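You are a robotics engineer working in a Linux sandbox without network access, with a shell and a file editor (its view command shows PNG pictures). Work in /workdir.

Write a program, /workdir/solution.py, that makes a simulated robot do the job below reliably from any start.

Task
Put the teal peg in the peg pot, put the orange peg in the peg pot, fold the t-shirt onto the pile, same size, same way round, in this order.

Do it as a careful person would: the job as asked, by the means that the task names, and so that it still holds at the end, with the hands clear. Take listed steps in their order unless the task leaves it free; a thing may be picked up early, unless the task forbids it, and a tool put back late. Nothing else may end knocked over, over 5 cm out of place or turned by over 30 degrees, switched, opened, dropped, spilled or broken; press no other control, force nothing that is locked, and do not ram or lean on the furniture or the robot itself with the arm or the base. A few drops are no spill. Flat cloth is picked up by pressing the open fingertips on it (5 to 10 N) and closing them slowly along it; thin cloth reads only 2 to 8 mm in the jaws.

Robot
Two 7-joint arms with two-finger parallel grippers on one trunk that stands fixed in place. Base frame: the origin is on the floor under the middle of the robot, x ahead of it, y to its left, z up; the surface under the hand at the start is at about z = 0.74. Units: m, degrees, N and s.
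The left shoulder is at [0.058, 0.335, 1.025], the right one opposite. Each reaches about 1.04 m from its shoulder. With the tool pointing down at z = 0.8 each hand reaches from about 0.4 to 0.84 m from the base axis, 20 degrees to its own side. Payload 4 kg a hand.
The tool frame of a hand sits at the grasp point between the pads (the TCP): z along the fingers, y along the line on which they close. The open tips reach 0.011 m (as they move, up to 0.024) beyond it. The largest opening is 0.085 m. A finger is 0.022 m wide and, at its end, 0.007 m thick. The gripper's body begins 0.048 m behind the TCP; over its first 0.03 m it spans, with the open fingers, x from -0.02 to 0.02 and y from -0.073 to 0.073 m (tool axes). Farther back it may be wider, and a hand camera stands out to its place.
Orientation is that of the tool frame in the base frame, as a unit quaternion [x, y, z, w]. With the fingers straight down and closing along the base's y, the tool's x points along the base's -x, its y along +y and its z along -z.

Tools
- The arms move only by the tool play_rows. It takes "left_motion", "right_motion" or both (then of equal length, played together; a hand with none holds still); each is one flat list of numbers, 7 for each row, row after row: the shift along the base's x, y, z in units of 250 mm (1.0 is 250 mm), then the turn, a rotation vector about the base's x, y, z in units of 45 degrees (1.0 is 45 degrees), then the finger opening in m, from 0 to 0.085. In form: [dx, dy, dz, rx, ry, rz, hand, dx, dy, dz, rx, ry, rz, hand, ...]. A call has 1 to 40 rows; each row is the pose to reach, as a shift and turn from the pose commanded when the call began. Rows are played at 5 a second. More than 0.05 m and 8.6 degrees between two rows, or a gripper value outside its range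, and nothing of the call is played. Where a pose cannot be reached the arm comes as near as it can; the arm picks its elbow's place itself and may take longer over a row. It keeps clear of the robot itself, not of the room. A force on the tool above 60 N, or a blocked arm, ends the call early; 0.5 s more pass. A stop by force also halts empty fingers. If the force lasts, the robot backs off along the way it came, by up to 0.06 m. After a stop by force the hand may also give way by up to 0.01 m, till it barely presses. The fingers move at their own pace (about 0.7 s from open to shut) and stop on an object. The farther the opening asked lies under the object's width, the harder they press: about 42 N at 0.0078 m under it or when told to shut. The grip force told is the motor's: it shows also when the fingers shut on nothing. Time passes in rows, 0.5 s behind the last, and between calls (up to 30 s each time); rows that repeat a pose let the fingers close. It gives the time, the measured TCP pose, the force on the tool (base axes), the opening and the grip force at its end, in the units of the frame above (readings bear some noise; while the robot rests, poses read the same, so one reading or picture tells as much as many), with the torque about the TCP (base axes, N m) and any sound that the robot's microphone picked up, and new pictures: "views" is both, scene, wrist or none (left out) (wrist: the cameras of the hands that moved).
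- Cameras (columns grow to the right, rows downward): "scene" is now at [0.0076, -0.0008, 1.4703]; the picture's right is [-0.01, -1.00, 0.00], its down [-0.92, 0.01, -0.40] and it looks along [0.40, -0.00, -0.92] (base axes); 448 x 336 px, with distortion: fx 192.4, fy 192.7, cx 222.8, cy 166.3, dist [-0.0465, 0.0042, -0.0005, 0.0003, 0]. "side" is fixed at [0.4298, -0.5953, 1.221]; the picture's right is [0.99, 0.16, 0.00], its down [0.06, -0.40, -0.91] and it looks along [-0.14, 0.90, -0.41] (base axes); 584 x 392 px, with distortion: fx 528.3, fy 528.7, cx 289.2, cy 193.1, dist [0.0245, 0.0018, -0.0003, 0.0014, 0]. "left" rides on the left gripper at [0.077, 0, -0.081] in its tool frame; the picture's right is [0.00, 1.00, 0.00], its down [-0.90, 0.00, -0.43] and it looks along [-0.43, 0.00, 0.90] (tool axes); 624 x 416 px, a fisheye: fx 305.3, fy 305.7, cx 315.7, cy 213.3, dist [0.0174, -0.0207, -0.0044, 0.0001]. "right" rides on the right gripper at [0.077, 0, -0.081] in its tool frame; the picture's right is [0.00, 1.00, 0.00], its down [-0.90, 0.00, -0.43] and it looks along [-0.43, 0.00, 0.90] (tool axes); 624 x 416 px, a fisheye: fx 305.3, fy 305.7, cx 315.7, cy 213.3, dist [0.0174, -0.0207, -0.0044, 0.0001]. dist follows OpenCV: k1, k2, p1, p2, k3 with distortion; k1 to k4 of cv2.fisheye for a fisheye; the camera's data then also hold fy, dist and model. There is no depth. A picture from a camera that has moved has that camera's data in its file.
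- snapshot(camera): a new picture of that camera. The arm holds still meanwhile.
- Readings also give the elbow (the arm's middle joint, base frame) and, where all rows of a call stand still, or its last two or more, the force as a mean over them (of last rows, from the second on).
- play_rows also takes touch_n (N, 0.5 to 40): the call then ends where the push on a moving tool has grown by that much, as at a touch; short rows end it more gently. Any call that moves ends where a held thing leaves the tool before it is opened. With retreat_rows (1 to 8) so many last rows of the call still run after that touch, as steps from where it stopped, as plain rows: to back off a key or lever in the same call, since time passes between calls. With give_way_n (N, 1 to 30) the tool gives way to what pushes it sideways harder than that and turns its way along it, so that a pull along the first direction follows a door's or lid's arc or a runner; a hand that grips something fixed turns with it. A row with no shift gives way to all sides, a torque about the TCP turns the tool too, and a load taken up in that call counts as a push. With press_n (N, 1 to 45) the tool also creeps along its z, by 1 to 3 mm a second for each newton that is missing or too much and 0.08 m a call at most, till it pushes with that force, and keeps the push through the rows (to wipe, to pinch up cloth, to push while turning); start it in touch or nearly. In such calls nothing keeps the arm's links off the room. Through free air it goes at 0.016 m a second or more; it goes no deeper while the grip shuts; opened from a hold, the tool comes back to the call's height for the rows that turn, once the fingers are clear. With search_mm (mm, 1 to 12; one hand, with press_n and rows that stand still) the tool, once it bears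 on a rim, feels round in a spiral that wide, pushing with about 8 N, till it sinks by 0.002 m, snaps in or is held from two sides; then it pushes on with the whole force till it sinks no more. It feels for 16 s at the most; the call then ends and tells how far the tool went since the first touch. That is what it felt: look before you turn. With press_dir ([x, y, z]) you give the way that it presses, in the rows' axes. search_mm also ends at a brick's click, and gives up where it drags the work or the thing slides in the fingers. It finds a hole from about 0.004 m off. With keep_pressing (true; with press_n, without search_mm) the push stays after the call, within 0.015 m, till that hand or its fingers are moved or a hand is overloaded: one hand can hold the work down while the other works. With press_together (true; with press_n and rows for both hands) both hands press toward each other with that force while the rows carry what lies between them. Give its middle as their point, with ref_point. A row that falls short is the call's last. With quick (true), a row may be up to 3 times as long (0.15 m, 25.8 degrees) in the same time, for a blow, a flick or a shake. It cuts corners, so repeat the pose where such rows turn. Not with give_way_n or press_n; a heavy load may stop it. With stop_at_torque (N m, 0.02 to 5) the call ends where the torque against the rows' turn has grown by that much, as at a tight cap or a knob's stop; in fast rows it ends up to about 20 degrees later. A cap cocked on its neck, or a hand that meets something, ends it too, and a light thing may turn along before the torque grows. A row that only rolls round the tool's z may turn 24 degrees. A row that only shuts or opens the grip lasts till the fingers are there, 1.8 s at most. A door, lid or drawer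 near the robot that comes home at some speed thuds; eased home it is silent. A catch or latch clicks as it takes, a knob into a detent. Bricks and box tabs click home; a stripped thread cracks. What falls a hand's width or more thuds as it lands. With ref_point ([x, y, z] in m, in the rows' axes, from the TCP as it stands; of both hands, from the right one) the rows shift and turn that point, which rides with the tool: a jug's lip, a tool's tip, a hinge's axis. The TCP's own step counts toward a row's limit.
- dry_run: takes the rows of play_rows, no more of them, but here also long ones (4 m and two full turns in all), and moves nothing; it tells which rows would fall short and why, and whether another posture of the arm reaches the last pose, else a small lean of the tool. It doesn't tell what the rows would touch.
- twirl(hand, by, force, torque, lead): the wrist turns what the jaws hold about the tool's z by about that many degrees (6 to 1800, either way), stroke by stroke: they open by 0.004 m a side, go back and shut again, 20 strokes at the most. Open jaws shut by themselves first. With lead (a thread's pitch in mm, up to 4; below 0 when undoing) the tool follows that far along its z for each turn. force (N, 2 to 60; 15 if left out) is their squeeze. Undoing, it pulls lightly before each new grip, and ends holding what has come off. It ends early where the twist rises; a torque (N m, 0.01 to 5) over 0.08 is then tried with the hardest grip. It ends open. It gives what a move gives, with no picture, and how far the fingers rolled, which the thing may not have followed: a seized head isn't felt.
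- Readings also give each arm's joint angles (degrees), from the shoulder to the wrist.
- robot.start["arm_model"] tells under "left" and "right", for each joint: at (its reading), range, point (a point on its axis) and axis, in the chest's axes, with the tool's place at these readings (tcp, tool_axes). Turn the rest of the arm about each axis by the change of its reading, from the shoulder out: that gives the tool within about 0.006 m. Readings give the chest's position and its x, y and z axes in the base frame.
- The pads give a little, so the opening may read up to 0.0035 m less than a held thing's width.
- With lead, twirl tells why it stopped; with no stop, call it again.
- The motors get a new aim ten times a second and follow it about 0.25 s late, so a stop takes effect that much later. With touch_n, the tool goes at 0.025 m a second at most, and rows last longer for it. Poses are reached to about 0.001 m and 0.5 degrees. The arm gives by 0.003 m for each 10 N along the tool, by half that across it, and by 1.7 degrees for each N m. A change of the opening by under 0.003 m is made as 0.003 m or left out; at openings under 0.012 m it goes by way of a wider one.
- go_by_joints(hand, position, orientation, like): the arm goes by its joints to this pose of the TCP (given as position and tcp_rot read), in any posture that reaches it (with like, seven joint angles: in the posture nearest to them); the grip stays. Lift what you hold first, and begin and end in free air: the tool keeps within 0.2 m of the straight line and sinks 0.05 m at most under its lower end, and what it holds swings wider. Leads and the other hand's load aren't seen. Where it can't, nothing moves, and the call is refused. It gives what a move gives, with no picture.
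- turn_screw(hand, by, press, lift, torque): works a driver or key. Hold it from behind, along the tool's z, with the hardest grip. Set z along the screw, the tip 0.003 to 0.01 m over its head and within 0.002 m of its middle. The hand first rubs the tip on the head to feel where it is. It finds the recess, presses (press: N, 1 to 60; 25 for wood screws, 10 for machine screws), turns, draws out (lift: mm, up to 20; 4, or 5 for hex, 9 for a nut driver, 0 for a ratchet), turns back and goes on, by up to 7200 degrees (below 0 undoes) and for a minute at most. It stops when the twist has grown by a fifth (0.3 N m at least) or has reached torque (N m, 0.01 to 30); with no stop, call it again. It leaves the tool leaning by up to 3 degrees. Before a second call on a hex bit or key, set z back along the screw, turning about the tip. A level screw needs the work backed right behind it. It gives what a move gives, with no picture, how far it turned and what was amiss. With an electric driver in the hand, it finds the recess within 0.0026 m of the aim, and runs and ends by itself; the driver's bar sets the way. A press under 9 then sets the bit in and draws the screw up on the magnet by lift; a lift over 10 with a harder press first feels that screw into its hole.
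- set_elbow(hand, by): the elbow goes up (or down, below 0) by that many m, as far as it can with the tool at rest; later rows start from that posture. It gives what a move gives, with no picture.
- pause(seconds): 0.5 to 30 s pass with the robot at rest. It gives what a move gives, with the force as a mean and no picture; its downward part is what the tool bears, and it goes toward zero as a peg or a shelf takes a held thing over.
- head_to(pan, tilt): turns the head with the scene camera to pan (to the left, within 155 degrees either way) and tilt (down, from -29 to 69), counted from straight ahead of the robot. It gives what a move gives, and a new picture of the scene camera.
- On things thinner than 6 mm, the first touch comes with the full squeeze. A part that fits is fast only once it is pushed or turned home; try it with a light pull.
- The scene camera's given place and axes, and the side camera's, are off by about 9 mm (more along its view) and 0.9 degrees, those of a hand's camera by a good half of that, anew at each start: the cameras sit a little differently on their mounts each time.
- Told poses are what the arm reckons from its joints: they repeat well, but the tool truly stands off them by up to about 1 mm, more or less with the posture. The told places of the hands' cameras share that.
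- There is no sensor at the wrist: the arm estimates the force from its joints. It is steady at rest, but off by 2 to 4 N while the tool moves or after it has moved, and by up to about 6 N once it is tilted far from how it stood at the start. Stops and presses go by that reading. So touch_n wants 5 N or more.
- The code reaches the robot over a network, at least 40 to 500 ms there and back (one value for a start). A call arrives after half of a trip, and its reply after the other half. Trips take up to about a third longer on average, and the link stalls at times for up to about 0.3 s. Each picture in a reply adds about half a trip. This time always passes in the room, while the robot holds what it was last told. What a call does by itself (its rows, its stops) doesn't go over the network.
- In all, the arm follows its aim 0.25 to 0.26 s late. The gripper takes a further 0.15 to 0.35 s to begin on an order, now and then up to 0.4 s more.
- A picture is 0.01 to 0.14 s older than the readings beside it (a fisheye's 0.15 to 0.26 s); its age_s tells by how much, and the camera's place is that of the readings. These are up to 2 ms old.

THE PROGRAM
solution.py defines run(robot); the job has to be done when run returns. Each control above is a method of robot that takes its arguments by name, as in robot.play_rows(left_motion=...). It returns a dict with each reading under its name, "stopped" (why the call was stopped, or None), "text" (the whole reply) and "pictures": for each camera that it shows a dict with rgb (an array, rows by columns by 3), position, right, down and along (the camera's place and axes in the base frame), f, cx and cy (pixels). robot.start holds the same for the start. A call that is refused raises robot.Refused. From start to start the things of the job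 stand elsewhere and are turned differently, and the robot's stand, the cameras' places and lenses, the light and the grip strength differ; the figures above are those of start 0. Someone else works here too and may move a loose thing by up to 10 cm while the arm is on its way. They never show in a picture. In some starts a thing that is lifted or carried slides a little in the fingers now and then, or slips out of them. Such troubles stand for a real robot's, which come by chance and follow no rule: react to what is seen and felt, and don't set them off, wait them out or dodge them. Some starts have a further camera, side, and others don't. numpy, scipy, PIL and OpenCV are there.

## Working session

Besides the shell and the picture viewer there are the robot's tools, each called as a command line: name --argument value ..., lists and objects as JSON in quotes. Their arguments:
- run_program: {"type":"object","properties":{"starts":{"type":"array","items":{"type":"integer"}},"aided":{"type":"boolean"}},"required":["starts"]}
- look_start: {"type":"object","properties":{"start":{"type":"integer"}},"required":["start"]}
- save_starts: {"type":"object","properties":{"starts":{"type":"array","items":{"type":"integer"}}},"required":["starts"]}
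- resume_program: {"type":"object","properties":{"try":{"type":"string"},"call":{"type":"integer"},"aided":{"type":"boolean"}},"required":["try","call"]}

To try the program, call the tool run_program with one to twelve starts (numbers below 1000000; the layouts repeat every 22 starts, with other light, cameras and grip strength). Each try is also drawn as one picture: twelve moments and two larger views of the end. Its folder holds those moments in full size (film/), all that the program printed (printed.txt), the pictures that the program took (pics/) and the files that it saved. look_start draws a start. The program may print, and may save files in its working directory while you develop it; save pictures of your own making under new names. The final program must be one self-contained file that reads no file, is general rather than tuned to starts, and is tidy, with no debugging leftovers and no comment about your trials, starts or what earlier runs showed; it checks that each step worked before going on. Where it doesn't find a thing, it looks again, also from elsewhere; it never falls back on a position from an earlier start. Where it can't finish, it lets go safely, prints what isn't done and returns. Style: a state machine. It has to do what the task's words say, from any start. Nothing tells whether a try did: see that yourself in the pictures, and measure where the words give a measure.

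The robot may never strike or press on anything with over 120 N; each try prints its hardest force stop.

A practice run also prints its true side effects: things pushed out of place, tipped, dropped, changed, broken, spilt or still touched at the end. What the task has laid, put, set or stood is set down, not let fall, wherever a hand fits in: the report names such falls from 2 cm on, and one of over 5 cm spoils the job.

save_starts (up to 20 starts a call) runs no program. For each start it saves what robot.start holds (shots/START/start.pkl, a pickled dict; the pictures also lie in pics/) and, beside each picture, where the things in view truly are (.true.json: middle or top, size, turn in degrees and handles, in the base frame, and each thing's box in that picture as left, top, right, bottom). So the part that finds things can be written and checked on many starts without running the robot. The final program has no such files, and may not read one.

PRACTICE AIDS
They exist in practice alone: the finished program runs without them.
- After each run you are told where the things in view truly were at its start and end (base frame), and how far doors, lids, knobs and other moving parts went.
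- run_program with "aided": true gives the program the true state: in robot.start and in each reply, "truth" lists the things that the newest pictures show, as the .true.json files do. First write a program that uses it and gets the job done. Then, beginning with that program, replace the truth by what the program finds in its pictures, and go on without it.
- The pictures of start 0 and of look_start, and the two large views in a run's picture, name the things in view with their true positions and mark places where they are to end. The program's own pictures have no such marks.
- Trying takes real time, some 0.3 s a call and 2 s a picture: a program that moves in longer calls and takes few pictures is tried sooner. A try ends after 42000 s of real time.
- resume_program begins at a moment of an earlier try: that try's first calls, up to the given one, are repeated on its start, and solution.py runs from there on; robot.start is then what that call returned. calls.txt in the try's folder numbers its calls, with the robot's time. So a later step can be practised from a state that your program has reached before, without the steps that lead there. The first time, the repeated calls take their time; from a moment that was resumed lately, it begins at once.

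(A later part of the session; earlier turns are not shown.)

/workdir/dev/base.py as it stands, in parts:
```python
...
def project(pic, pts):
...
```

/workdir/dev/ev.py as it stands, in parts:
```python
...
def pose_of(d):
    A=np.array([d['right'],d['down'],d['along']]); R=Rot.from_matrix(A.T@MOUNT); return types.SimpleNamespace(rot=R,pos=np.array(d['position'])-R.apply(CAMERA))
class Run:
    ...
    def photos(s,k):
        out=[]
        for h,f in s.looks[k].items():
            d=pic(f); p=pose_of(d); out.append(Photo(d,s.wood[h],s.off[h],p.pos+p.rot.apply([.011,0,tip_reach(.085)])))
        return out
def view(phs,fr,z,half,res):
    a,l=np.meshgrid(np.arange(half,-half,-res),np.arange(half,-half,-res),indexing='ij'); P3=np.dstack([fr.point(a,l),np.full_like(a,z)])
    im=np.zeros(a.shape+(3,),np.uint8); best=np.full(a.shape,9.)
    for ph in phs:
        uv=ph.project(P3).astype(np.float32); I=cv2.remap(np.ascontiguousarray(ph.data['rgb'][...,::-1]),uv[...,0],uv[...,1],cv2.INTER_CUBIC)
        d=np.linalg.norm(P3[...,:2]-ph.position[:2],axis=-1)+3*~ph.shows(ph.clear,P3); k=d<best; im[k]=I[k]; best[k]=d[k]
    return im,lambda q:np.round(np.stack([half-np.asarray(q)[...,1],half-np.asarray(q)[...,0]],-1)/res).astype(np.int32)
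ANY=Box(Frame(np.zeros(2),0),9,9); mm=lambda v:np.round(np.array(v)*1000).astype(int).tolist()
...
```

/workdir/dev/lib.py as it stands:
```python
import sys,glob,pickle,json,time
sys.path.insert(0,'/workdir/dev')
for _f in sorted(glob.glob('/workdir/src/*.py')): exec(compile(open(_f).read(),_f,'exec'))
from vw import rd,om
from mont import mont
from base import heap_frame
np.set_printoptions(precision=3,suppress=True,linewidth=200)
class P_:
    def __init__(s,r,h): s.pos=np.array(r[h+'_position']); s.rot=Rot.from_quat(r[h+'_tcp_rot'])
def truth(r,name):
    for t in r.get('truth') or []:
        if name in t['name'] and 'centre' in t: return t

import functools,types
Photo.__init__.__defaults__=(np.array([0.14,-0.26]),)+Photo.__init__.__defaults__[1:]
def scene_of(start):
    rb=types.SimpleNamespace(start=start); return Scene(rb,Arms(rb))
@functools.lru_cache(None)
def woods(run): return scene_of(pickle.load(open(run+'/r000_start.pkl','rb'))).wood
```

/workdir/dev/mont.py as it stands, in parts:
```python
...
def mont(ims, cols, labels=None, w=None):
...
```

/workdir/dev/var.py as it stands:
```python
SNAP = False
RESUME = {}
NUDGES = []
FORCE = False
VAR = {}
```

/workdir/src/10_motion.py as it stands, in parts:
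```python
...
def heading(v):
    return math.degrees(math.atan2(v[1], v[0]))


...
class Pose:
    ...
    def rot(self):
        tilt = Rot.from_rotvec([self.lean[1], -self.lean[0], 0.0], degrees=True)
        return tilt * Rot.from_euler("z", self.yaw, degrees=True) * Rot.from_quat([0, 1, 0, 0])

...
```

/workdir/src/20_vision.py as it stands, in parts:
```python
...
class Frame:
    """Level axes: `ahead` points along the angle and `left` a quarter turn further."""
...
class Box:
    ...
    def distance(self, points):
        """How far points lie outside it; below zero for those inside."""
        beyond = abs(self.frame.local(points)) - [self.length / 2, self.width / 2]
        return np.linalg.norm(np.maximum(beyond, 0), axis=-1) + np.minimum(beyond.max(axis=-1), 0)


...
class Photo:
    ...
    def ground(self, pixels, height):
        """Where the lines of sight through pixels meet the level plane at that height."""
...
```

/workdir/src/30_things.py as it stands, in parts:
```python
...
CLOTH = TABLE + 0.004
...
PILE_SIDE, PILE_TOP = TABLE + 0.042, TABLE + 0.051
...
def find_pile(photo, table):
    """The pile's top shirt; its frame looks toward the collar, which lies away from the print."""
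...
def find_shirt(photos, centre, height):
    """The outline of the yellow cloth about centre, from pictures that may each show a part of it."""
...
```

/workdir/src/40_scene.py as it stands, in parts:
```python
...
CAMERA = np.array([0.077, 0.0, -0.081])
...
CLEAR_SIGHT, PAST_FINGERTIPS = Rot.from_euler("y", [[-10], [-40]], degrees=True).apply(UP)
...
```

```bash
cd /workdir && for n in 383 405 384 406 386 408 389 411 391 413 395 417; do echo "== $n L$((n%22))"; grep -E "^ *(CAL|CREEP|SHORT|SHIFT|STACKED)" runs/028_start$n/log.txt | cut -c1-220; grep "^==" runs/028_start$n/log.txt | tr -d '=' | tr '\n' ' '; echo; done; cat dev/big.py; cat dev/build.sh; ls dev
```

```text
== 383 L9
    CAL right [-0.0024, 0.0056, 0.004] 0.23
    CAL left [0.003, 0.0018, -0.0038] 0.26
    CREEP -0.0073
    SHORT 0.0 20 left
    STACKED True
 survey  put_teal_peg  put_orange_peg  spread_by_cuffs  turn_over  free_shoulders  smooth_out  fold_left_side  fold_right_side  fold_across  stack  straighten  finish 
== 405 L9
    CAL right [-0.005, -0.0024, -0.0044] 0.44
    CAL left [-0.0024, -0.006, 0.011] 0.24
    CREEP -0.0072
    SHORT 0.0 20 left
    STACKED True
 survey  put_teal_peg  put_orange_peg  spread_by_cuffs  turn_over  smooth_out  smooth_out  fold_left_side  fold_right_side  fold_across  stack  straighten  finish 
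== 384 L10
    CAL right [0.0012, -0.0002, 0.0032] 0.42
    CAL left [-0.0004, 0.0006, -0.0066] 0.25
    CREEP -0.0069
    SHORT 0.0 20 left
    STACKED True
 survey  put_teal_peg  put_orange_peg  spread_by_cuffs  turn_over  smooth_out  fold_left_side  fold_right_side  fold_across  stack  straighten  finish 
== 406 L10
    CAL right [0.0008, -0.0034, 0.0018] 0.42
    CAL left [0.0012, 0.002, 0.0014] 0.23
    CREEP -0.0065
    SHORT 0.0 20 left
    STACKED True
 survey  put_teal_peg  put_orange_peg  spread_by_cuffs  turn_over  smooth_out  free_shoulders  smooth_out  free_shoulders  smooth_out  free_shoulders  smooth_out  fold_left_side  fold_right_side  fold_across  stack  straighten  finish 
== 386 L12
    CAL right [0.0044, -0.0018, 0.0058] 0.25
    CAL left [-0.0018, -0.0046, -0.0088] 0.3
    CREEP -0.008
    SHORT 0.036 30 left
    SHIFT [-0.0027, 0.016]
    STACKED False
 survey  put_teal_peg  put_orange_peg  spread_by_cuffs  turn_over  smooth_out  fold_left_side  fold_right_side  fold_across  stack  straighten  straighten  finish 
== 408 L12
    CAL right [-0.006, 0.0002, 0.0024] 0.37
    CAL left [0.0024, -0.006, 0.0104] 0.23
    CREEP -0.008
    SHORT 0.048 30 left
    STACKED True
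 survey  put_teal_peg  put_teal_peg  put_orange_peg  spread_by_cuffs  turn_over  smooth_out  fold_left_side  fold_right_side  fold_across  stack  straighten  finish 
== 389 L15
    CAL right [0.0022, -0.0084, 0.0038] 0.53
    CAL left [-0.0054, -0.0002, 0.006] 0.29
    CREEP -0.0106
    SHORT 0.012 20 left
    STACKED True
 survey  put_teal_peg  put_orange_peg  spread_by_cuffs  turn_over  smooth_out  smooth_out  smooth_out  smooth_out  fold_left_side  fold_right_side  fold_across  stack  straighten  finish 
== 411 L15
    CAL right [0.003, 0.0018, 0.0012] 0.48
    CAL left [-0.0002, -0.0026, -0.007] 0.27
    CREEP -0.0108
    SHORT 0.016 20 left
    STACKED True
 survey  put_teal_peg  put_orange_peg  spread_by_cuffs  turn_over  smooth_out  fold_left_side  fold_right_side  fold_across  stack  straighten  finish 
== 391 L17
    CAL right [0.0018, 0.0006, -0.0002] 0.37
    CAL left [0.0086, 0.001, 0.0002] 0.26
    CREEP -0.0099
    SHORT 0.012 20 left
    STACKED True
 survey  put_teal_peg  put_teal_peg  put_orange_peg  spread_by_cuffs  turn_over  smooth_out  fold_left_side  fold_right_side  fold_across  stack  straighten  finish 
== 413 L17
    CAL right [0.0004, 0.0028, 0.0] 0.48
    CAL left [0.0014, 0.0036, -0.0034] 0.3
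    CREEP -0.0101
    SHORT 0.012 30 left
    STACKED True
 survey  put_teal_peg  put_orange_peg  spread_by_cuffs  turn_over  smooth_out  fold_left_side  fold_right_side  fold_across  stack  straighten  finish 
== 395 L21
    CAL right [0.0026, 0.0034, 0.0022] 0.31
    CAL left [0.0, -0.0028, 0.0008] 0.42
    CREEP 0.0
    SHORT 0.0 20 left
    STACKED False
 survey  put_teal_peg  put_orange_peg  spread_by_cuffs  turn_over  smooth_out  fold_left_side  fold_right_side  fold_across  stack  straighten  finish 
== 417 L21
    CAL right [0.0014, -0.0054, -0.0092] 0.33
    CAL left [-0.0002, -0.0026, -0.0006] 0.54
    CREEP -0.0
    SHORT 0.0 20 left
    STACKED True
 survey  put_teal_peg  put_orange_peg  spread_by_cuffs  turn_over  smooth_out  free_shoulders  smooth_out  fold_left_side  fold_right_side  fold_across  stack  straighten  finish 
import sys; sys.path.insert(0,'/workdir/dev')
from ev import *
ims=[];lab=[]
for b,n,idx in eval(sys.argv[1]):
    R=Run(b,n); two=[k for k in R.looks if k and len(R.looks[k])==2]; fr=None
    for i in idx:
        phs=R.photos(two[i])
        if fr is None:
            c=np.mean([p.ground([[p.data['cx'],p.data['cy']*.6]],TABLE)[0] for p in phs],0); fr=Frame(find_shirt(phs,c,CLOTH).centre,0)
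        ims.append(view(phs[::-1][:1] if len(sys.argv)>3 else phs,fr,.746,.26,.001)[0]); lab.append(f'{n} {two[i]}')
cv2.imwrite('/workdir/tmp/a.png',mont(ims,int(sys.argv[2]),lab))
cd /workdir; cat src/*.py dev/foot.py dev/var.py > solution.py
across.py
allpics.py
base.py
big.py
bites.py
build.sh
cache.py
cal.py
cal2.py
collect.py
comp.py
cross.py
dbg.py
e1.py
e2.py
e3.py
ed.py
ends.py
ev.py
exp.py
fake.py
fake2.py
fake2_old.py
fake3.py
fakeres.py
fin.py
final.py
flat.py
flat2.py
folds.py
folds2.py
foot.py
hmap.py
kin.py
leans.py
lib.py
looks.py
mont.py
neck.py
neck3.py
nudge.py
pegs_only.py
pins.py
plan.py
prepost.py
ready.py
reg.py
scoops.py
shear.py
shrink.py
sides.py
sleeves.py
strips.py
tables.py
tables2.py
tints.py
tops.py
tops0.py
v1.py
v2.py
v3.py
var.py
vw.py
xgrip.py
```

```bash
cd /workdir && cat src/00_head.py src/10_motion.py
```

```text
"""Puts the teal and the orange peg into the peg pot, then folds the t-shirt onto the pile.

The job is a state machine (see Job). Each state looks, acts, checks what came of it and
names the state to go on with. Lengths are in m and angles in degrees, in the base frame.
"""
import math
from collections import Counter
from contextlib import suppress
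from dataclasses import dataclass, replace
from functools import cached_property, partial
from itertools import product

import cv2
import numpy as np
from scipy import ndimage, stats
from scipy.spatial.transform import Rotation as Rot


class Stuck(Exception):
    """The job can't go on; the text tells why."""


class Slipped(Exception):
    """A hand missed the cloth or lost it."""


# ---------------------------------------------------------------- motion

HANDS = ("left", "right")
SIDE = {"left": 1.0, "right": -1.0}
OTHER = {"left": "right", "right": "left"}
UPPER_ARM, FOREARM, HAND_LENGTH = 0.4207, 0.3144, 0.3095
WRIST_REACH, WRIST_ROLL = 0.712, 135
FINGER_WIDTH, FINGER_THICKNESS = 0.022, 0.007
OPEN = 0.085
UP = np.array([0.0, 0.0, 1.0])
UPRIGHT = np.zeros(2)


def unit(degrees):
    return np.array([math.cos(math.radians(degrees)), math.sin(math.radians(degrees))])


def heading(v):
    return math.degrees(math.atan2(v[1], v[0]))


def wrap(angle, period=360.0):
    return (angle + period / 2) % period - period / 2


def at(xy, z):
    return np.array([xy[0], xy[1], z], float)


def both(make):
    return {hand: make(hand) for hand in HANDS}


def tip_reach(opening):
    """How far the fingertips stand out beyond the TCP; the fingers swing on links."""
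    return math.sqrt(0.0575 ** 2 - (opening / 2 - 0.0055) ** 2) - 0.033


TIPS = UP * tip_reach(0.0)


@dataclass(frozen=True, eq=False)
class Pose:
    """A tool pose. The fingers point down, then lean by |lean| degrees toward `lean`.

    yaw turns the tool about the vertical: the camera sits toward yaw + 180 degrees
    and the jaws close along yaw + 90 degrees. It is not wrapped, as the wrist isn't endless.
    """
    pos: np.ndarray
    yaw: float
    lean: np.ndarray
    grip: float

    @classmethod
    def bringing(cls, carried, point, yaw, lean, grip):
        """The pose that brings `carried`, a point of the tool frame, to `point`."""
        pose = cls(np.array(point, float), yaw, np.array(lean, float), grip)
        return pose.moved(-pose.rot.apply(carried))

    @property
    def rot(self):
        tilt = Rot.from_rotvec([self.lean[1], -self.lean[0], 0.0], degrees=True)
        return tilt * Rot.from_euler("z", self.yaw, degrees=True) * Rot.from_quat([0, 1, 0, 0])

    @property
    def fingers(self):
        return self.rot.apply(UP)

    @property
    def tips(self):
        return self.pos + self.rot.apply(TIPS)

    def but(self, **changes):
        return replace(self, **changes)

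    def moved(self, shift):
        return replace(self, pos=self.pos + shift)

    def toward(self, other, t):
        return Pose(self.pos + (other.pos - self.pos) * t, self.yaw + (other.yaw - self.yaw) * t,
                    self.lean + (other.lean - self.lean) * t, self.grip + (other.grip - self.grip) * t)


class Arms:
    """Moves the hands through poses and keeps track of what they were told."""

    REST = np.array([0.35, 0.52, 1.06])
    REST_JOINTS = [-32.0, 6.0, 0.0, 98.0, 0.0, 76.0, 0.0]

    def __init__(self, robot):
        self.robot = robot
        self.reading = robot.start
        chest = np.array(robot.start["chest position"])
        self.shoulder = both(lambda hand: chest + robot.start["arm_model"][hand]["point"][1])
        self.pose = both(self.guessed)
        self.pose = both(self.measured)

    def joints(self, hand):
        return self.reading[hand + "_joint angles"]

    def width(self, hand):
        return self.reading[hand + "_gripper_width"]

    def push(self, hand):
        """How hard the hand bears down."""
        return self.reading[hand + "_wrist_force"][2]

    def is_shut(self, hand):
        return self.pose[hand].grip == 0

    def guessed(self, hand):
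        """A first pose, whose yaw tells by the wrist's joint which way round the wrist is wound."""
        pos = np.array(self.reading[hand + "_position"])
        return Pose(pos, self.easy_yaw(hand, pos) - SIDE[hand] * self.joints(hand)[6], UPRIGHT, OPEN)

    def measured(self, hand):
        rot = Rot.from_quat(self.reading[hand + "_tcp_rot"])
        fingers = rot.apply(UP)
        lean = unit(heading(fingers)) * math.degrees(math.acos(np.clip(-fingers[2], -1, 1)))
        upright = Rot.from_rotvec([-lean[1], lean[0], 0.0], degrees=True) * rot
        told = self.pose[hand]
        yaw = told.yaw + wrap(heading(upright.apply([-1, 0, 0])) - told.yaw)
        return Pose(np.array(self.reading[hand + "_position"]), yaw, lean, told.grip)

    def nearest(self, point):
        return min(HANDS, key=lambda hand: np.linalg.norm(point[:2] - self.shoulder[hand][:2]))

    def bearing(self, hand, point):
        return heading(np.asarray(point)[:2] - self.shoulder[hand][:2])

    def easy_yaw(self, hand, point):
        """The yaw that has the wrist in the middle of its roll."""
        return 180 + self.bearing(hand, point)

    def yaw_closing(self, hand, point, closing, like=None):
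        """A yaw within the wrist's roll whose jaws close along that heading, as near to `like` as can be."""
        easy = self.easy_yaw(hand, point)
        nearest = easy + wrap(closing - 90 - easy, 180)
        yaws = [yaw for yaw in (nearest, nearest - 180, nearest + 180) if abs(yaw - easy) <= WRIST_ROLL]
        return min(yaws, key=lambda yaw: abs(yaw - (easy if like is None else like)))

    def reaches(self, hand, pose):
        """Whether the wrist is within the arm's span and need not bend past its stop."""
        wrist = pose.pos - HAND_LENGTH * pose.fingers - self.shoulder[hand]
        span = np.linalg.norm(wrist)
        if not 0.28 < span <= WRIST_REACH:
            return False
        crook = math.acos((FOREARM ** 2 + span ** 2 - UPPER_ARM ** 2) / (2 * FOREARM * span))
        slope = math.asin(wrist[2] / span) - crook
        forearm = at(unit(heading(wrist)) * math.cos(slope), math.sin(slope))
        return forearm @ pose.fingers > math.cos(math.radians(100))

    def reaching(self, hand, point, yaw, grip, lean=UPRIGHT, carried=TIPS):
        """The pose with the fingertips at point, leaning along the arm as far as the reach asks."""
        out, easy = unit(self.bearing(hand, point)), self.easy_yaw(hand, point)
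        yaw = np.clip(yaw, easy - WRIST_ROLL, easy + WRIST_ROLL)
        for extra in sorted(range(-30, 80, 2), key=abs):
            pose = Pose.bringing(carried, point, yaw, lean + out * extra, grip)
            if self.reaches(hand, pose):
                return pose
        raise Stuck(f"the {hand} hand can't reach {np.round(point, 2)}")

    def raised(self, height, poses):
        """These poses, that much higher."""
        return {hand: self.reaching(hand, pose.tips + UP * height, pose.yaw, pose.grip, pose.lean)
                for hand, pose in poses.items()}

    def rising(self, hands, level):
        """The way straight up from where these hands are, toward that level."""
        return {hand: self.raised(np.clip(level - self.pose[hand].pos[2], 0, 0.12), {hand: self.pose[hand]})[hand]
                for hand in hands}

    def standing(self, hand, point, yaw, opening, lean=UPRIGHT):
        """The pose with both open fingertips on the level of point.

        It leans across the jaws only, and turns from yaw where the reach asks for more than that.
        """
        slack = self.easy_yaw(hand, point) - yaw
        for turn in range(0, WRIST_ROLL + 1, 5):
            turned = yaw + np.clip(slack, -turn, turn)
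            for tilt in sorted(range(-46 - turn // 4, 35, 2), key=lambda tilt: abs(tilt - lean @ unit(turned))):
                corner = UP * FINGER_WIDTH / 2 * abs(math.sin(math.radians(tilt)))
                pose = Pose.bringing(UP * tip_reach(opening), point + corner, turned, unit(turned) * tilt, opening)
                if self.reaches(hand, pose):
                    return pose
        raise Stuck(f"the {hand} hand can't reach {np.round(point, 2)}")

    def resting(self, hand):
        pos = self.REST * [1, SIDE[hand], 1]
        return Pose(pos, self.easy_yaw(hand, pos), UPRIGHT, 0.0 if self.is_shut(hand) else OPEN)

    def rest(self, *hands):
        """Draws hands up and aside, and brings their arms into the posture with the elbow up."""
        for hand in hands:
            if self.wound_up(hand) and self.pose[hand].pos[2] > 0.95:
                self.unwind(hand)
        self.move(self.rising(hands, 1.0), {hand: self.resting(hand) for hand in hands})
        for hand in hands:
            if self.wound_up(hand):
                self.unwind(hand)

    def make_way_for(self, hand):
        if np.linalg.norm(self.pose[OTHER[hand]].pos - self.resting(OTHER[hand]).pos) > 0.02:
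            self.rest(OTHER[hand])

    def wound_up(self, hand):
        """Whether the upper arm or the wrist has rolled far from its middle."""
        return abs(self.joints(hand)[2]) > 45 or abs(self.joints(hand)[6]) > 125

    def unwind(self, hand):
        pose = self.resting(hand)
        try:
            self.reading = self.robot.go_by_joints(hand=hand, position=pose.pos.tolist(),
                                                   orientation=pose.rot.as_quat().tolist(), like=self.REST_JOINTS)
        except self.robot.Refused:
            return
        self.pose[hand] = pose.but(grip=self.pose[hand].grip)
        self.pose[hand] = self.measured(hand)

    def move(self, *stations, step=0.045, views=None, **options):
        """Goes through stations ({hand: Pose}, optionally with "step") and tells whether it got to the last."""
        hands = [hand for hand in HANDS if any(hand in station for station in stations)]
        now = {hand: self.pose[hand] for hand in hands}
        path = []
        for station in stations:
            goal = {hand: station.get(hand, now[hand]) for hand in hands}
            count = max(self.rows_between(now[hand], goal[hand], station.get("step", step)) for hand in hands)
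            path += [{hand: now[hand].toward(goal[hand], k / count) for hand in hands} for k in range(1, count + 1)]
            now = goal
        for first in range(0, len(path), 40):
            if views and first + 40 >= len(path):
                options["views"] = views
            if not self.play(path[first:first + 40], dict(options)):
                return False
        return True

    @staticmethod
    def rows_between(a, b, step):
        turn = math.hypot(np.linalg.norm(b.lean - a.lean), b.yaw - a.yaw) + np.linalg.norm(b.lean - a.lean) * 0.4
        return max(1, math.ceil(np.linalg.norm(b.pos - a.pos) / step), math.ceil(turn / 8.2))

    def play(self, path, options):
        for hand in path[0]:
            origin, rows = self.pose[hand], []
            back = origin.rot.inv()
            for station in path:
                pose = station[hand]
                rows += [*((pose.pos - origin.pos) / 0.25), *((pose.rot * back).as_rotvec(degrees=True) / 45),
                         min(max(pose.grip, 0.0), OPEN)]
            options[hand + "_motion"] = [round(float(value), 6) for value in rows]
        self.reading = self.robot.play_rows(**options)
        self.pose.update(path[-1])
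        arrived = not self.reading["stopped"] and "out of reach" not in self.reading["text"] and all(
            np.linalg.norm(pose.pos - self.reading[hand + "_position"]) < 0.015 for hand, pose in path[-1].items())
        if not arrived:
            for hand in path[-1]:
                self.pose[hand] = self.measured(hand)
        return arrived
```

```bash
cd /workdir && cat src/20_vision.py src/40_scene.py
```

```text
# ---------------------------------------------------------------- pictures

TABLE = 0.74

# A tint is log(red / green) and log(blue / green). Wood has about this one, give or take a camera's cast.
WOOD, MOST_CAST = np.array([0.14, -0.26]), 0.16

# Colours by their tints, counted from that of the table's wood.
COLOURS = {
    "wood": lambda r, b: (abs(r) < 0.075) & (abs(b) < 0.09),
    "yellow": lambda r, b: (b < -0.24) & (r > -0.2) & (r < 0.06 - 0.2 * b),
    "orange": lambda r, b: (b < -0.14) & (r > 0.08 - 0.25 * b) & (r < 0.32 - 0.6 * b),
    "red": lambda r, b: (r > 0.3) & (b > 0.1),
    "teal": lambda r, b: (r < -0.5) & (b > 0.12) & (b < 0.2 - 0.25 * r),
    "blue": lambda r, b: (r < -0.3) & (b > 0.42) & (r > -0.9),
    "slate": lambda r, b: (abs(r + 0.27) < 0.08) & (abs(b - 0.36) < 0.07),
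}


@dataclass(frozen=True, eq=False)
class Frame:
    """Level axes: `ahead` points along the angle and `left` a quarter turn further."""
    origin: np.ndarray
    angle: float

    @property
    def ahead(self):
        return unit(self.angle)

    @property
    def left(self):
        return unit(self.angle + 90)

    def point(self, ahead, left):
        return self.origin + np.multiply.outer(ahead, self.ahead) + np.multiply.outer(left, self.left)

    def local(self, points):
        return (np.asarray(points) - self.origin) @ np.array([self.ahead, self.left]).T


@dataclass(frozen=True, eq=False)
class Box:
    """A level rectangle, whose length lies along its frame."""
    frame: Frame
    length: float
    width: float

    @property
    def centre(self):
        return self.frame.origin

    def distance(self, points):
        """How far points lie outside it; below zero for those inside."""
        beyond = abs(self.frame.local(points)) - [self.length / 2, self.width / 2]
        return np.linalg.norm(np.maximum(beyond, 0), axis=-1) + np.minimum(beyond.max(axis=-1), 0)


class Outline:
    """The closed border of a patch in the base frame, as evenly spaced points."""
    SPACING = 0.001

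    def __init__(self, points, hidden):
        ring = np.vstack([points, points[:1]])
        way = np.concatenate([[0], np.cumsum(np.linalg.norm(np.diff(ring, axis=0), axis=1))])
        steps = np.linspace(0, way[-1], max(8, int(way[-1] / self.SPACING)), endpoint=False)
        self.points = np.stack([np.interp(steps, way, ring[:, k]) for k in (0, 1)], -1)
        self.hidden = np.interp(steps, way[:-1], hidden) > 0.5
        self.polygon = self.points.astype(np.float32)
        moments = cv2.moments(self.polygon * 1000)
        self.area = moments["m00"] / 1e6
        self.centre = np.array([moments["m10"], moments["m01"]]) / max(moments["m00"], 1e-9) / 1000

    def holds(self, point):
        return cv2.pointPolygonTest(self.polygon, (float(point[0]), float(point[1])), False) > 0

    def box(self, angle):
        """The box around it that lies along angle."""
        frame = Frame(self.centre, angle)
        local = frame.local(self.points)
        low, high = local.min(axis=0), local.max(axis=0)
        return Box(Frame(frame.point(*(low + high) / 2), angle), *(high - low))

    def tightest_box(self):
        angle = cv2.minAreaRect(self.polygon)[2]
        return max(self.box(angle), self.box(angle + 90), key=lambda box: box.length)

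    def long_axis(self):
        moments = cv2.moments(cv2.convexHull(self.polygon * 1000))
        return math.degrees(math.atan2(2 * moments["mu11"], moments["mu20"] - moments["mu02"])) / 2


class Photo:
    """A picture and its camera.

    wood is about the tint in which this camera shows the table. offset corrects the
    camera's place, in the picture's axes. From the row that shows the point
    `fingertips` downward, a hand's picture counts as hidden.
    """

    def __init__(self, picture, wood=WOOD, offset=np.zeros(3), fingertips=None):
        self.data = picture
        self.axes = np.array([picture["right"], picture["down"], picture["along"]], float)
        self.position = np.array(picture["position"]) + offset @ self.axes
        self.rgb = cv2.GaussianBlur(picture["rgb"].astype(np.float32), (0, 0), 0.7)
        logs = np.log(self.rgb + 4)
        self.raw_tint = logs[..., [0, 2]] - logs[..., [1]]
        self.bright = self.rgb[..., 1] > 70
        for spread in (0.08, 0.06, 0.05):
            near = (np.linalg.norm(self.raw_tint - wood, axis=-1) < spread) & self.bright
            if near.sum() > 500:
                wood = np.median(self.raw_tint[near], axis=0)
        self.tint = np.moveaxis(self.raw_tint - wood, -1, 0)
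        self.lit = self.rgb.max(axis=-1) > 40
        rows, columns = np.indices(self.lit.shape)
        self.clear = np.ones_like(self.lit)
        if fingertips is not None:
            self.clear = ((np.hypot(columns - picture["cx"], rows - picture["cy"]) < 1.03 * picture["f"])
                          & (rows < self.project(fingertips)[1] - 5))

    def project(self, points):
        """The pixels at which points of the base frame show."""
        x, y, z = np.moveaxis((np.asarray(points, float) - self.position) @ self.axes.T, -1, 0)
        k = self.data["dist"]
        if self.data["model"] == "fisheye":
            radius = np.hypot(x, y) + 1e-12
            angle = np.minimum(np.arctan2(radius, z), 1.5)
            scale = angle * np.polyval([*k[::-1], 1], angle ** 2) / radius
            u, v = x * scale, y * scale
        else:
            x, y = x / np.maximum(z, 1e-3), y / np.maximum(z, 1e-3)
            square = np.minimum(x * x + y * y, 4.0)
            scale = np.polyval([k[4], k[1], k[0], 1], square)
            u = x * scale + 2 * k[2] * x * y + k[3] * (square + 2 * x * x)
            v = y * scale + 2 * k[3] * x * y + k[2] * (square + 2 * y * y)
        return np.stack([self.data["f"] * u + self.data["cx"], self.data["fy"] * v + self.data["cy"]], -1)

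    def ground(self, pixels, height):
        """Where the lines of sight through pixels meet the level plane at that height."""
        data = self.data
        lens = np.array([[data["f"], 0, data["cx"]], [0, data["fy"], data["cy"]], [0, 0, 1]], float)
        undistort = cv2.fisheye.undistortPoints if data["model"] == "fisheye" else cv2.undistortPoints
        flat = undistort(np.asarray(pixels, float).reshape(-1, 1, 2), lens, np.array(data["dist"], float))[:, 0]
        rays = np.column_stack([np.clip(flat, -10, 10), np.ones(len(flat))]) @ self.axes
        return self.position[:2] + rays[:, :2] * ((height - self.position[2]) / np.minimum(rays[:, 2:], -0.2))

    def mask(self, *colours):
        return self.lit & np.any([COLOURS[colour](*self.tint) for colour in colours], axis=0)

    def outlines(self, colour, height, join=3, trim=1):
        """The patches of a colour, laid on the level plane at that height; the largest first."""
        mask = cv2.morphologyEx((self.mask(colour) & self.clear).astype(np.uint8), cv2.MORPH_CLOSE, disc(join))
        mask = cv2.morphologyEx(mask, cv2.MORPH_OPEN, disc(trim))
        return trace(mask, self.clear, lambda pixels: self.ground(pixels, height))

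    def sample(self, layer, points):
        pixels = self.project(points).astype(np.float32)
        return cv2.remap(layer.astype(np.float32), pixels[..., 0], pixels[..., 1], cv2.INTER_LINEAR)

    def shows(self, mask, points):
        return self.sample(mask, points) > 0.5

    def wood_tint(self, points):
        """The commonest tint at these points among those that wood can have."""
        tints = self.sample(self.raw_tint, points)[self.shows(self.bright, points)]
        tints = np.vstack([WOOD, tints[np.linalg.norm(tints - WOOD, axis=1) < MOST_CAST]])
        alike = np.linalg.norm(tints[:, None] - tints[::5], axis=-1) < 0.04
        return np.median(tints[alike[:, alike.sum(axis=0).argmax()]], axis=0)


def level_grid(centre, half, count, height):
    """A square of points about centre; the rows run along x."""
    steps = np.linspace(-half, half, count)
    x, y = np.meshgrid(centre[0] + steps, centre[1] + steps)
    return np.dstack([x, y, np.full_like(x, height)])


def trace(mask, clear, to_ground):
    """The outlines of a mask's patches; where they border on what isn't clear, they are hidden."""
    blind = cv2.dilate((~clear).astype(np.uint8), disc(5), borderType=cv2.BORDER_CONSTANT, borderValue=1)
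    fine = cv2.resize(mask.astype(np.uint8) * 255, None, fx=3, fy=3, interpolation=cv2.INTER_LINEAR) > 100
    found = []
    for border in cv2.findContours(fine.astype(np.uint8), cv2.RETR_EXTERNAL, cv2.CHAIN_APPROX_NONE)[0]:
        if len(border) >= 16:
            columns, rows = border[:, 0].T
            cells = ndimage.gaussian_filter1d((border[:, 0] - 1) / 3, 2, axis=0, mode="wrap")
            found.append(Outline(to_ground(cells), blind[rows // 3, columns // 3]))
    return sorted(found, key=lambda outline: -outline.area)


def disc(size):
    return cv2.getStructuringElement(cv2.MORPH_ELLIPSE, (size, size))


def mount_offset(picture, pose, opening):
    """How far a hand's camera sits from its told place, judged by the fingertips that it shows.

    Also gives how clearly the faintest edge of the fingertips stands out from what lies behind.
    """
    photo = Photo(picture)
    tip, front = tip_reach(opening), FINGER_WIDTH / 2
    edges = []
    for side in (1, -1):
        inner, outer = side * opening / 2, side * (opening / 2 + FINGER_THICKNESS)
        corners = np.array([[front, outer, tip - 0.008], [front, outer, tip], [front, inner, tip],
                            [-front, inner, tip], [-front, inner, tip - 0.015]])[::side]
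        edges += [np.linspace(a, b, 8)[1:-1] for a, b in zip(corners, corners[1:])]
    points = pose.pos + pose.rot.apply(np.concatenate(edges)).reshape(len(edges), -1, 3)
    along = np.diff(photo.project(points[:, [0, -1]]), axis=1)
    outward = along[..., ::-1] * [-1, 1] / np.linalg.norm(along, axis=-1, keepdims=True)
    light = np.log(photo.rgb[..., 0] + 30)

    def contrast(offsets, gap):
        pixels = photo.project(points - (offsets @ photo.axes)[..., None, None, :])
        outside, inside = (ndimage.map_coordinates(light, np.moveaxis((pixels + s * outward)[..., ::-1], -1, 0),
                                                   order=1, mode="nearest") for s in (gap, -gap))
        return np.clip(outside - inside, -0.4, 0.6).mean(axis=-1)

    best = np.zeros(3)
    for span, count, gap in ((0.016, 33, 3.0), (0.002, 11, 2.0), (0.0006, 7, 1.2)):
        steps = np.linspace(-span, span, count)
        offsets = best + np.stack(np.meshgrid(steps, steps, steps), -1).reshape(-1, 3)
        best = offsets[contrast(offsets, gap).mean(axis=-1).argmax()]
    return best, contrast(best, 3.0).min()


# ---------------------------------------------------------------- looking about

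CAMERA = np.array([0.077, 0.0, -0.081])
# Lines of sight in the tool frame: through the middle of what the fingers leave clear, and between their tips.
CLEAR_SIGHT, PAST_FINGERTIPS = Rot.from_euler("y", [[-10], [-40]], degrees=True).apply(UP)


class Scene:
    """Looks for the things with the head and the hands, and keeps where they were last seen."""

    def __init__(self, robot, arms):
        self.robot, self.arms = robot, arms
        under_hands = (arms.pose["left"].pos + arms.pose["right"].pos)[:2] / 2
        table = level_grid(under_hands + 0.15 * unit(heading(under_hands)), 0.28, 45, TABLE)
        self.wood = {camera: Photo(robot.start["pictures"][camera]).wood_tint(table)
                     for camera in ("scene", *HANDS)}
        self.offset = both(lambda hand: np.zeros(3))
        self.clarity = both(lambda hand: 0.15)
        self.table = self.pot = self.mat = self.pile = None
        self.roughly = {}
        self.photos = []

    def photo(self, hand):
        """The hand's newest picture; its fingertips serve to correct the camera's place."""
        picture, pose = self.arms.reading["pictures"][hand], self.arms.measured(hand)
        opening = min(self.arms.width(hand), OPEN)
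        if opening > 0.035 and self.clarity[hand] < 0.3:
            offset, clarity = mount_offset(picture, pose, opening)
            if clarity > self.clarity[hand]:
                self.offset[hand], self.clarity[hand] = offset, clarity
        fingertips = pose.pos + pose.rot.apply([FINGER_WIDTH / 2, 0, tip_reach(opening)])
        return Photo(picture, self.wood[hand], self.offset[hand], fingertips)

    def viewpoint(self, hand, point, distance, yaw=None, grip=OPEN, sight=CLEAR_SIGHT):
        """The pose whose camera has point at that distance along a line of sight."""
        yaw = self.arms.easy_yaw(hand, point) if yaw is None else yaw
        return self.arms.reaching(hand, point, yaw, grip, carried=CAMERA + distance * sight)

    def look(self, poses):
        """Rises to these poses and gives their pictures."""
        arms = self.arms
        if not arms.move(arms.rising(poses, 0.92), poses, poses, views="wrist") and not arms.reading["pictures"]:
            arms.move({hand: arms.pose[hand] for hand in poses}, views="wrist")
        self.photos = [self.photo(hand) for hand in poses]
        return self.photos

    def calibrate(self, hand):
        """Shows a hand's camera its fingertips against the middle of the table, till they stand out clearly."""
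        self.arms.make_way_for(hand)
        for ahead in (0.0, 0.1, -0.1):
            point = at(self.table.frame.point(ahead, 0), TABLE)
            with suppress(Stuck):
                self.look({hand: self.viewpoint(hand, point, 0.3, sight=PAST_FINGERTIPS)})
            if self.clarity[hand] > 0.25:
                break

    def head_photo(self, pan, tilt):
        return Photo(self.robot.head_to(pan=pan, tilt=tilt)["pictures"]["scene"], self.wood["scene"])

    def overview(self):
        """With the arms at rest, notes roughly where everything is."""
        self.arms.rest(*HANDS)
        self.table = self.table or find_table(Photo(self.robot.start["pictures"]["scene"], self.wood["scene"]))
        for pan in (heading(self.table.centre) if self.table else 0, 0, 40, -40):
            photo = self.head_photo(pan, 52)
            table = find_table(photo)
            if table:
                break
        else:
            raise Stuck("no table is in sight")
        self.table = table
        pile = spot(photo, "blue", PILE_SIDE, table, 0.01)
        beside = pile and pile.tightest_box()
        found = {"pile": pile, "pot": spot(photo, "red", POT_RIM, table, 0.004, beside),
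                 "mat": find_mat(photo, table), "shirt": spot(photo, "yellow", TABLE + 0.02, table, 0.01),
                 "teal": spot(photo, "teal", PEG_MIDDLE, table, 0.0001, beside),
                 "orange": spot(photo, "orange", PEG_MIDDLE, table, 0.0001, beside)}
        self.roughly.update({name: outline.centre for name, outline in found.items() if outline})

    def search(self, name, height, distance, find, hand=None, grip=OPEN):
        """Looks closely where a thing was last seen; failing that, with the head and by the other things."""
        for attempt in range(3):
            if attempt:
                self.overview()
            names = [name, "pot", "mat", "shirt"] if attempt or name not in self.roughly else [name]
            for place in [self.roughly[other] for other in dict.fromkeys(names) if other in self.roughly]:
                thing = self.close_in(hand or self.arms.nearest(place), name, at(place, height), distance, find, grip)
                if thing:
                    return thing
        raise Stuck(f"the {name} can't be found")

    def close_in(self, hand, name, point, distance, find, grip=OPEN):
        """Finds a thing about point, if need be from higher up, and measures it from straight above."""
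        self.arms.make_way_for(hand)
        farther = 0.0
        for _ in range(4):
            photo, = self.look({hand: self.viewpoint(hand, point, distance + farther, grip=grip)})
            thing = find(photo)
            if thing:
                self.roughly[name] = thing.centre
                if not farther and np.linalg.norm(thing.centre - point[:2]) < 0.3 * distance:
                    break
                point, farther = at(thing.centre, point[2]), 0.0
            elif farther:
                break
            else:
                farther = 0.14
        return thing

    def peg(self, colour, hand):
        return self.search(colour, PEG_MIDDLE, 0.24, lambda photo: find_peg(photo, colour, self.table), hand)

    def look_at_pot(self, hand=None, grip=OPEN):
        self.pot = self.search("pot", POT_RIM, 0.26, lambda photo: find_pot(photo, self.table, self.pile), hand, grip)

    def pegs_in_pot(self):
        """Where the pegs that are in the pot lie, by their colours."""
        self.look_at_pot()
        found = {colour: spot(self.photos[0], colour, POT_FLOOR + 0.008, self.pot, 0.0002) for colour in PEGS}
        return {colour: outline.centre for colour, outline in found.items() if outline}

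    def look_at_mat(self):
        """The mat under the pot is no obstacle, but a step that spoils a pinch."""
        place = self.roughly.get("mat", self.pot.centre)
        self.mat = self.close_in(self.arms.nearest(place), "mat", at(place, MAT_TOP), 0.36,
                                 lambda photo: find_mat(photo, self.table)) or self.pot

    def look_at_pile(self):
        self.pile = self.search("pile", PILE_TOP, 0.36, lambda photo: find_pile(photo, self.table))

    def heap(self):
        def find(photo):
            outline = find_shirt([photo], photo.ground([[photo.data["cx"], photo.data["cy"] * 0.6]], TABLE)[0], CLOTH)
            return outline if outline and not outline.hidden.any() else None
        return self.search("shirt", CLOTH, 0.36, find)

    def spread(self, frame, length):
        """The shirt that lies about `length` long in that frame; each hand looks at its own side of it."""
        for farther in (0.0, 0.06, 0.06):
            centre = frame.point(length / 2, 0)
            photos = self.look(both(lambda hand: self.viewpoint(
                hand, at(frame.point(length / 2, SIDE[hand] * 0.135), CLOTH), 0.36 + farther,
                frame.angle + 180 + 90 * SIDE[hand])))
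            outline = find_shirt(photos, centre, CLOTH) or self.heap()
            self.roughly["shirt"] = outline.centre
            if not outline.hidden.any():
                break
            frame = Frame(frame.origin + outline.centre - centre, frame.angle)
        return Spread(outline, frame)

    def print_shows(self, outline):
        """Whether the newest pictures show the print, which is on the shirt's front, within that outline."""
        return any(patch.area > 0.0001 and outline.holds(patch.centre)
                   for photo in self.photos for patch in photo.outlines("blue", CLOTH, trim=3))

    def on_pile(self):
        """The outline of the folded shirt, seen from above the pile."""
        hand = self.arms.nearest(self.pile.centre)
        self.arms.make_way_for(hand)
        photos = self.look({hand: self.viewpoint(hand, at(self.pile.centre, PILE_TOP), 0.38)})
        return find_shirt(photos, self.pile.centre, PILE_TOP + 0.012)

    def level(self, point):
        """The height of what cloth lies on at point."""
        for box, top in ((self.pile, PILE_TOP), (self.mat, MAT_TOP)):
            if box and box.distance(point) < 0:
                return top
        return TABLE

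    def lane(self, room):
        """The frame, looking away from the robot, that best leaves room for discs (ahead, left, radius)."""
        room = np.array([(ahead, share * left, radius)
                         for ahead, left, radius in room for share in np.linspace(-1, 1, 6)])
        ahead, left = np.meshgrid(np.arange(0.03, 0.3, 0.01) - self.table.length / 2, np.arange(-0.4, 0.4, 0.005))
        origins = self.table.frame.point(ahead.ravel(), left.ravel())
        lanes = []
        for turn in range(-15, 16, 3):
            angle = self.table.frame.angle + turn
            points = origins[:, None] + Frame(np.zeros(2), angle).point(room[:, 0], room[:, 1])
            gap = np.minimum(self.pot.distance(points), self.pile.distance(points) - PILE_BOARD) - room[:, 2]
            reach = np.max([np.linalg.norm(points - self.arms.shoulder[hand][:2], axis=-1) for hand in HANDS], axis=0)
            cost = (400 * np.maximum(0.03 - gap, 0).max(axis=1) ** 2
                    + 2.0 * np.maximum(0.02 - self.mat.distance(points), 0).max(axis=1)
                    + 10 * np.maximum(self.table.distance(points) + 0.02, 0).max(axis=1)
                    + 10 * np.maximum(NEAREST_WORK - origins[:, 0], 0)
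                    + reach.max(axis=1) + 0.006 * abs(turn))
            lanes.append((cost.min(), Frame(origins[cost.argmin()], angle)))
        return min(lanes, key=lambda lane: lane[0])[1]
```

```bash
cd /workdir && cat > dev/seq.py <<'EOF'
# the last looks of runs, each in the lane's frame, plus the pile: seq.py "[('028',n),...]" [count]
import sys; sys.path.insert(0,'/workdir/dev')
from ev import *
from multiprocessing import Pool
CNT=int(sys.argv[2]) if len(sys.argv)>2 else 4
def enh(im):
    g=cv2.cvtColor(im,cv2.COLOR_BGR2LAB).astype(np.float32); L=g[...,0]; L[:]=np.clip(165+(L-cv2.GaussianBlur(L,(0,0),20))*1.7,0,255); return cv2.cvtColor(g.astype(np.uint8),cv2.COLOR_LAB2BGR)
def aim(phs):
    g=[p.ground([p.project(pose_of(p.data).pos+pose_of(p.data).rot.apply(CAMERA+.36*CLEAR_SIGHT))],CLOTH)[0] for p in sorted(phs,key=lambda p:-p.position[1])]
    return Frame(np.mean(g,0),heading(g[0]-g[1])-90)
def one(key):
    R=Run(*key); two=[k for k in R.looks if k and len(R.looks[k])==2]; row=[]
    for i,k in enumerate(two[-CNT:]):
        phs=R.photos(k); fr=aim(phs); last=k==two[-1]
        im,px=view(phs,fr,.76 if last else .746,.16 if last else .256,.001 if last else .0016)
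        im=enh(im); im[::4,160]=(255,0,0); row.append(im)
    pile=None; end=np.zeros((320,320,3),np.uint8)
    for k in [k for k in R.looks if k>two[-1] and 'right' in R.looks[k]]:
        phs=R.photos(k); o=pile and find_shirt(phs,pile.centre,PILE_TOP+.012)
        if o and pile.distance(o.centre)<0:
            end,px=view(phs,pile.frame,.803,.16,.001); end=enh(end); h=np.array([pile.length,pile.width])/2; cv2.polylines(end,[px(np.array([[1,1],[1,-1],[-1,-1],[-1,1]])*h)],True,(255,0,0),1); break
        pile=find_pile(phs[0],ANY) or pile
    return [r[:320,:320] for r in row]+[end[:320,:320]]
if __name__=='__main__':
    keys=eval(sys.argv[1])
    with Pool(2) as p: rows=p.map(one,keys)
    cv2.imwrite('/workdir/tmp/a.png',mont([im for r in rows for im in r],CNT+1,[f'{k[1]} L{k[1]%22}' for k,r in zip(keys,rows) for _ in r]))
EOF
python dev/seq.py "[('028',n) for n in (383,405,386,395,417)]"
```

```text
(no output)
```

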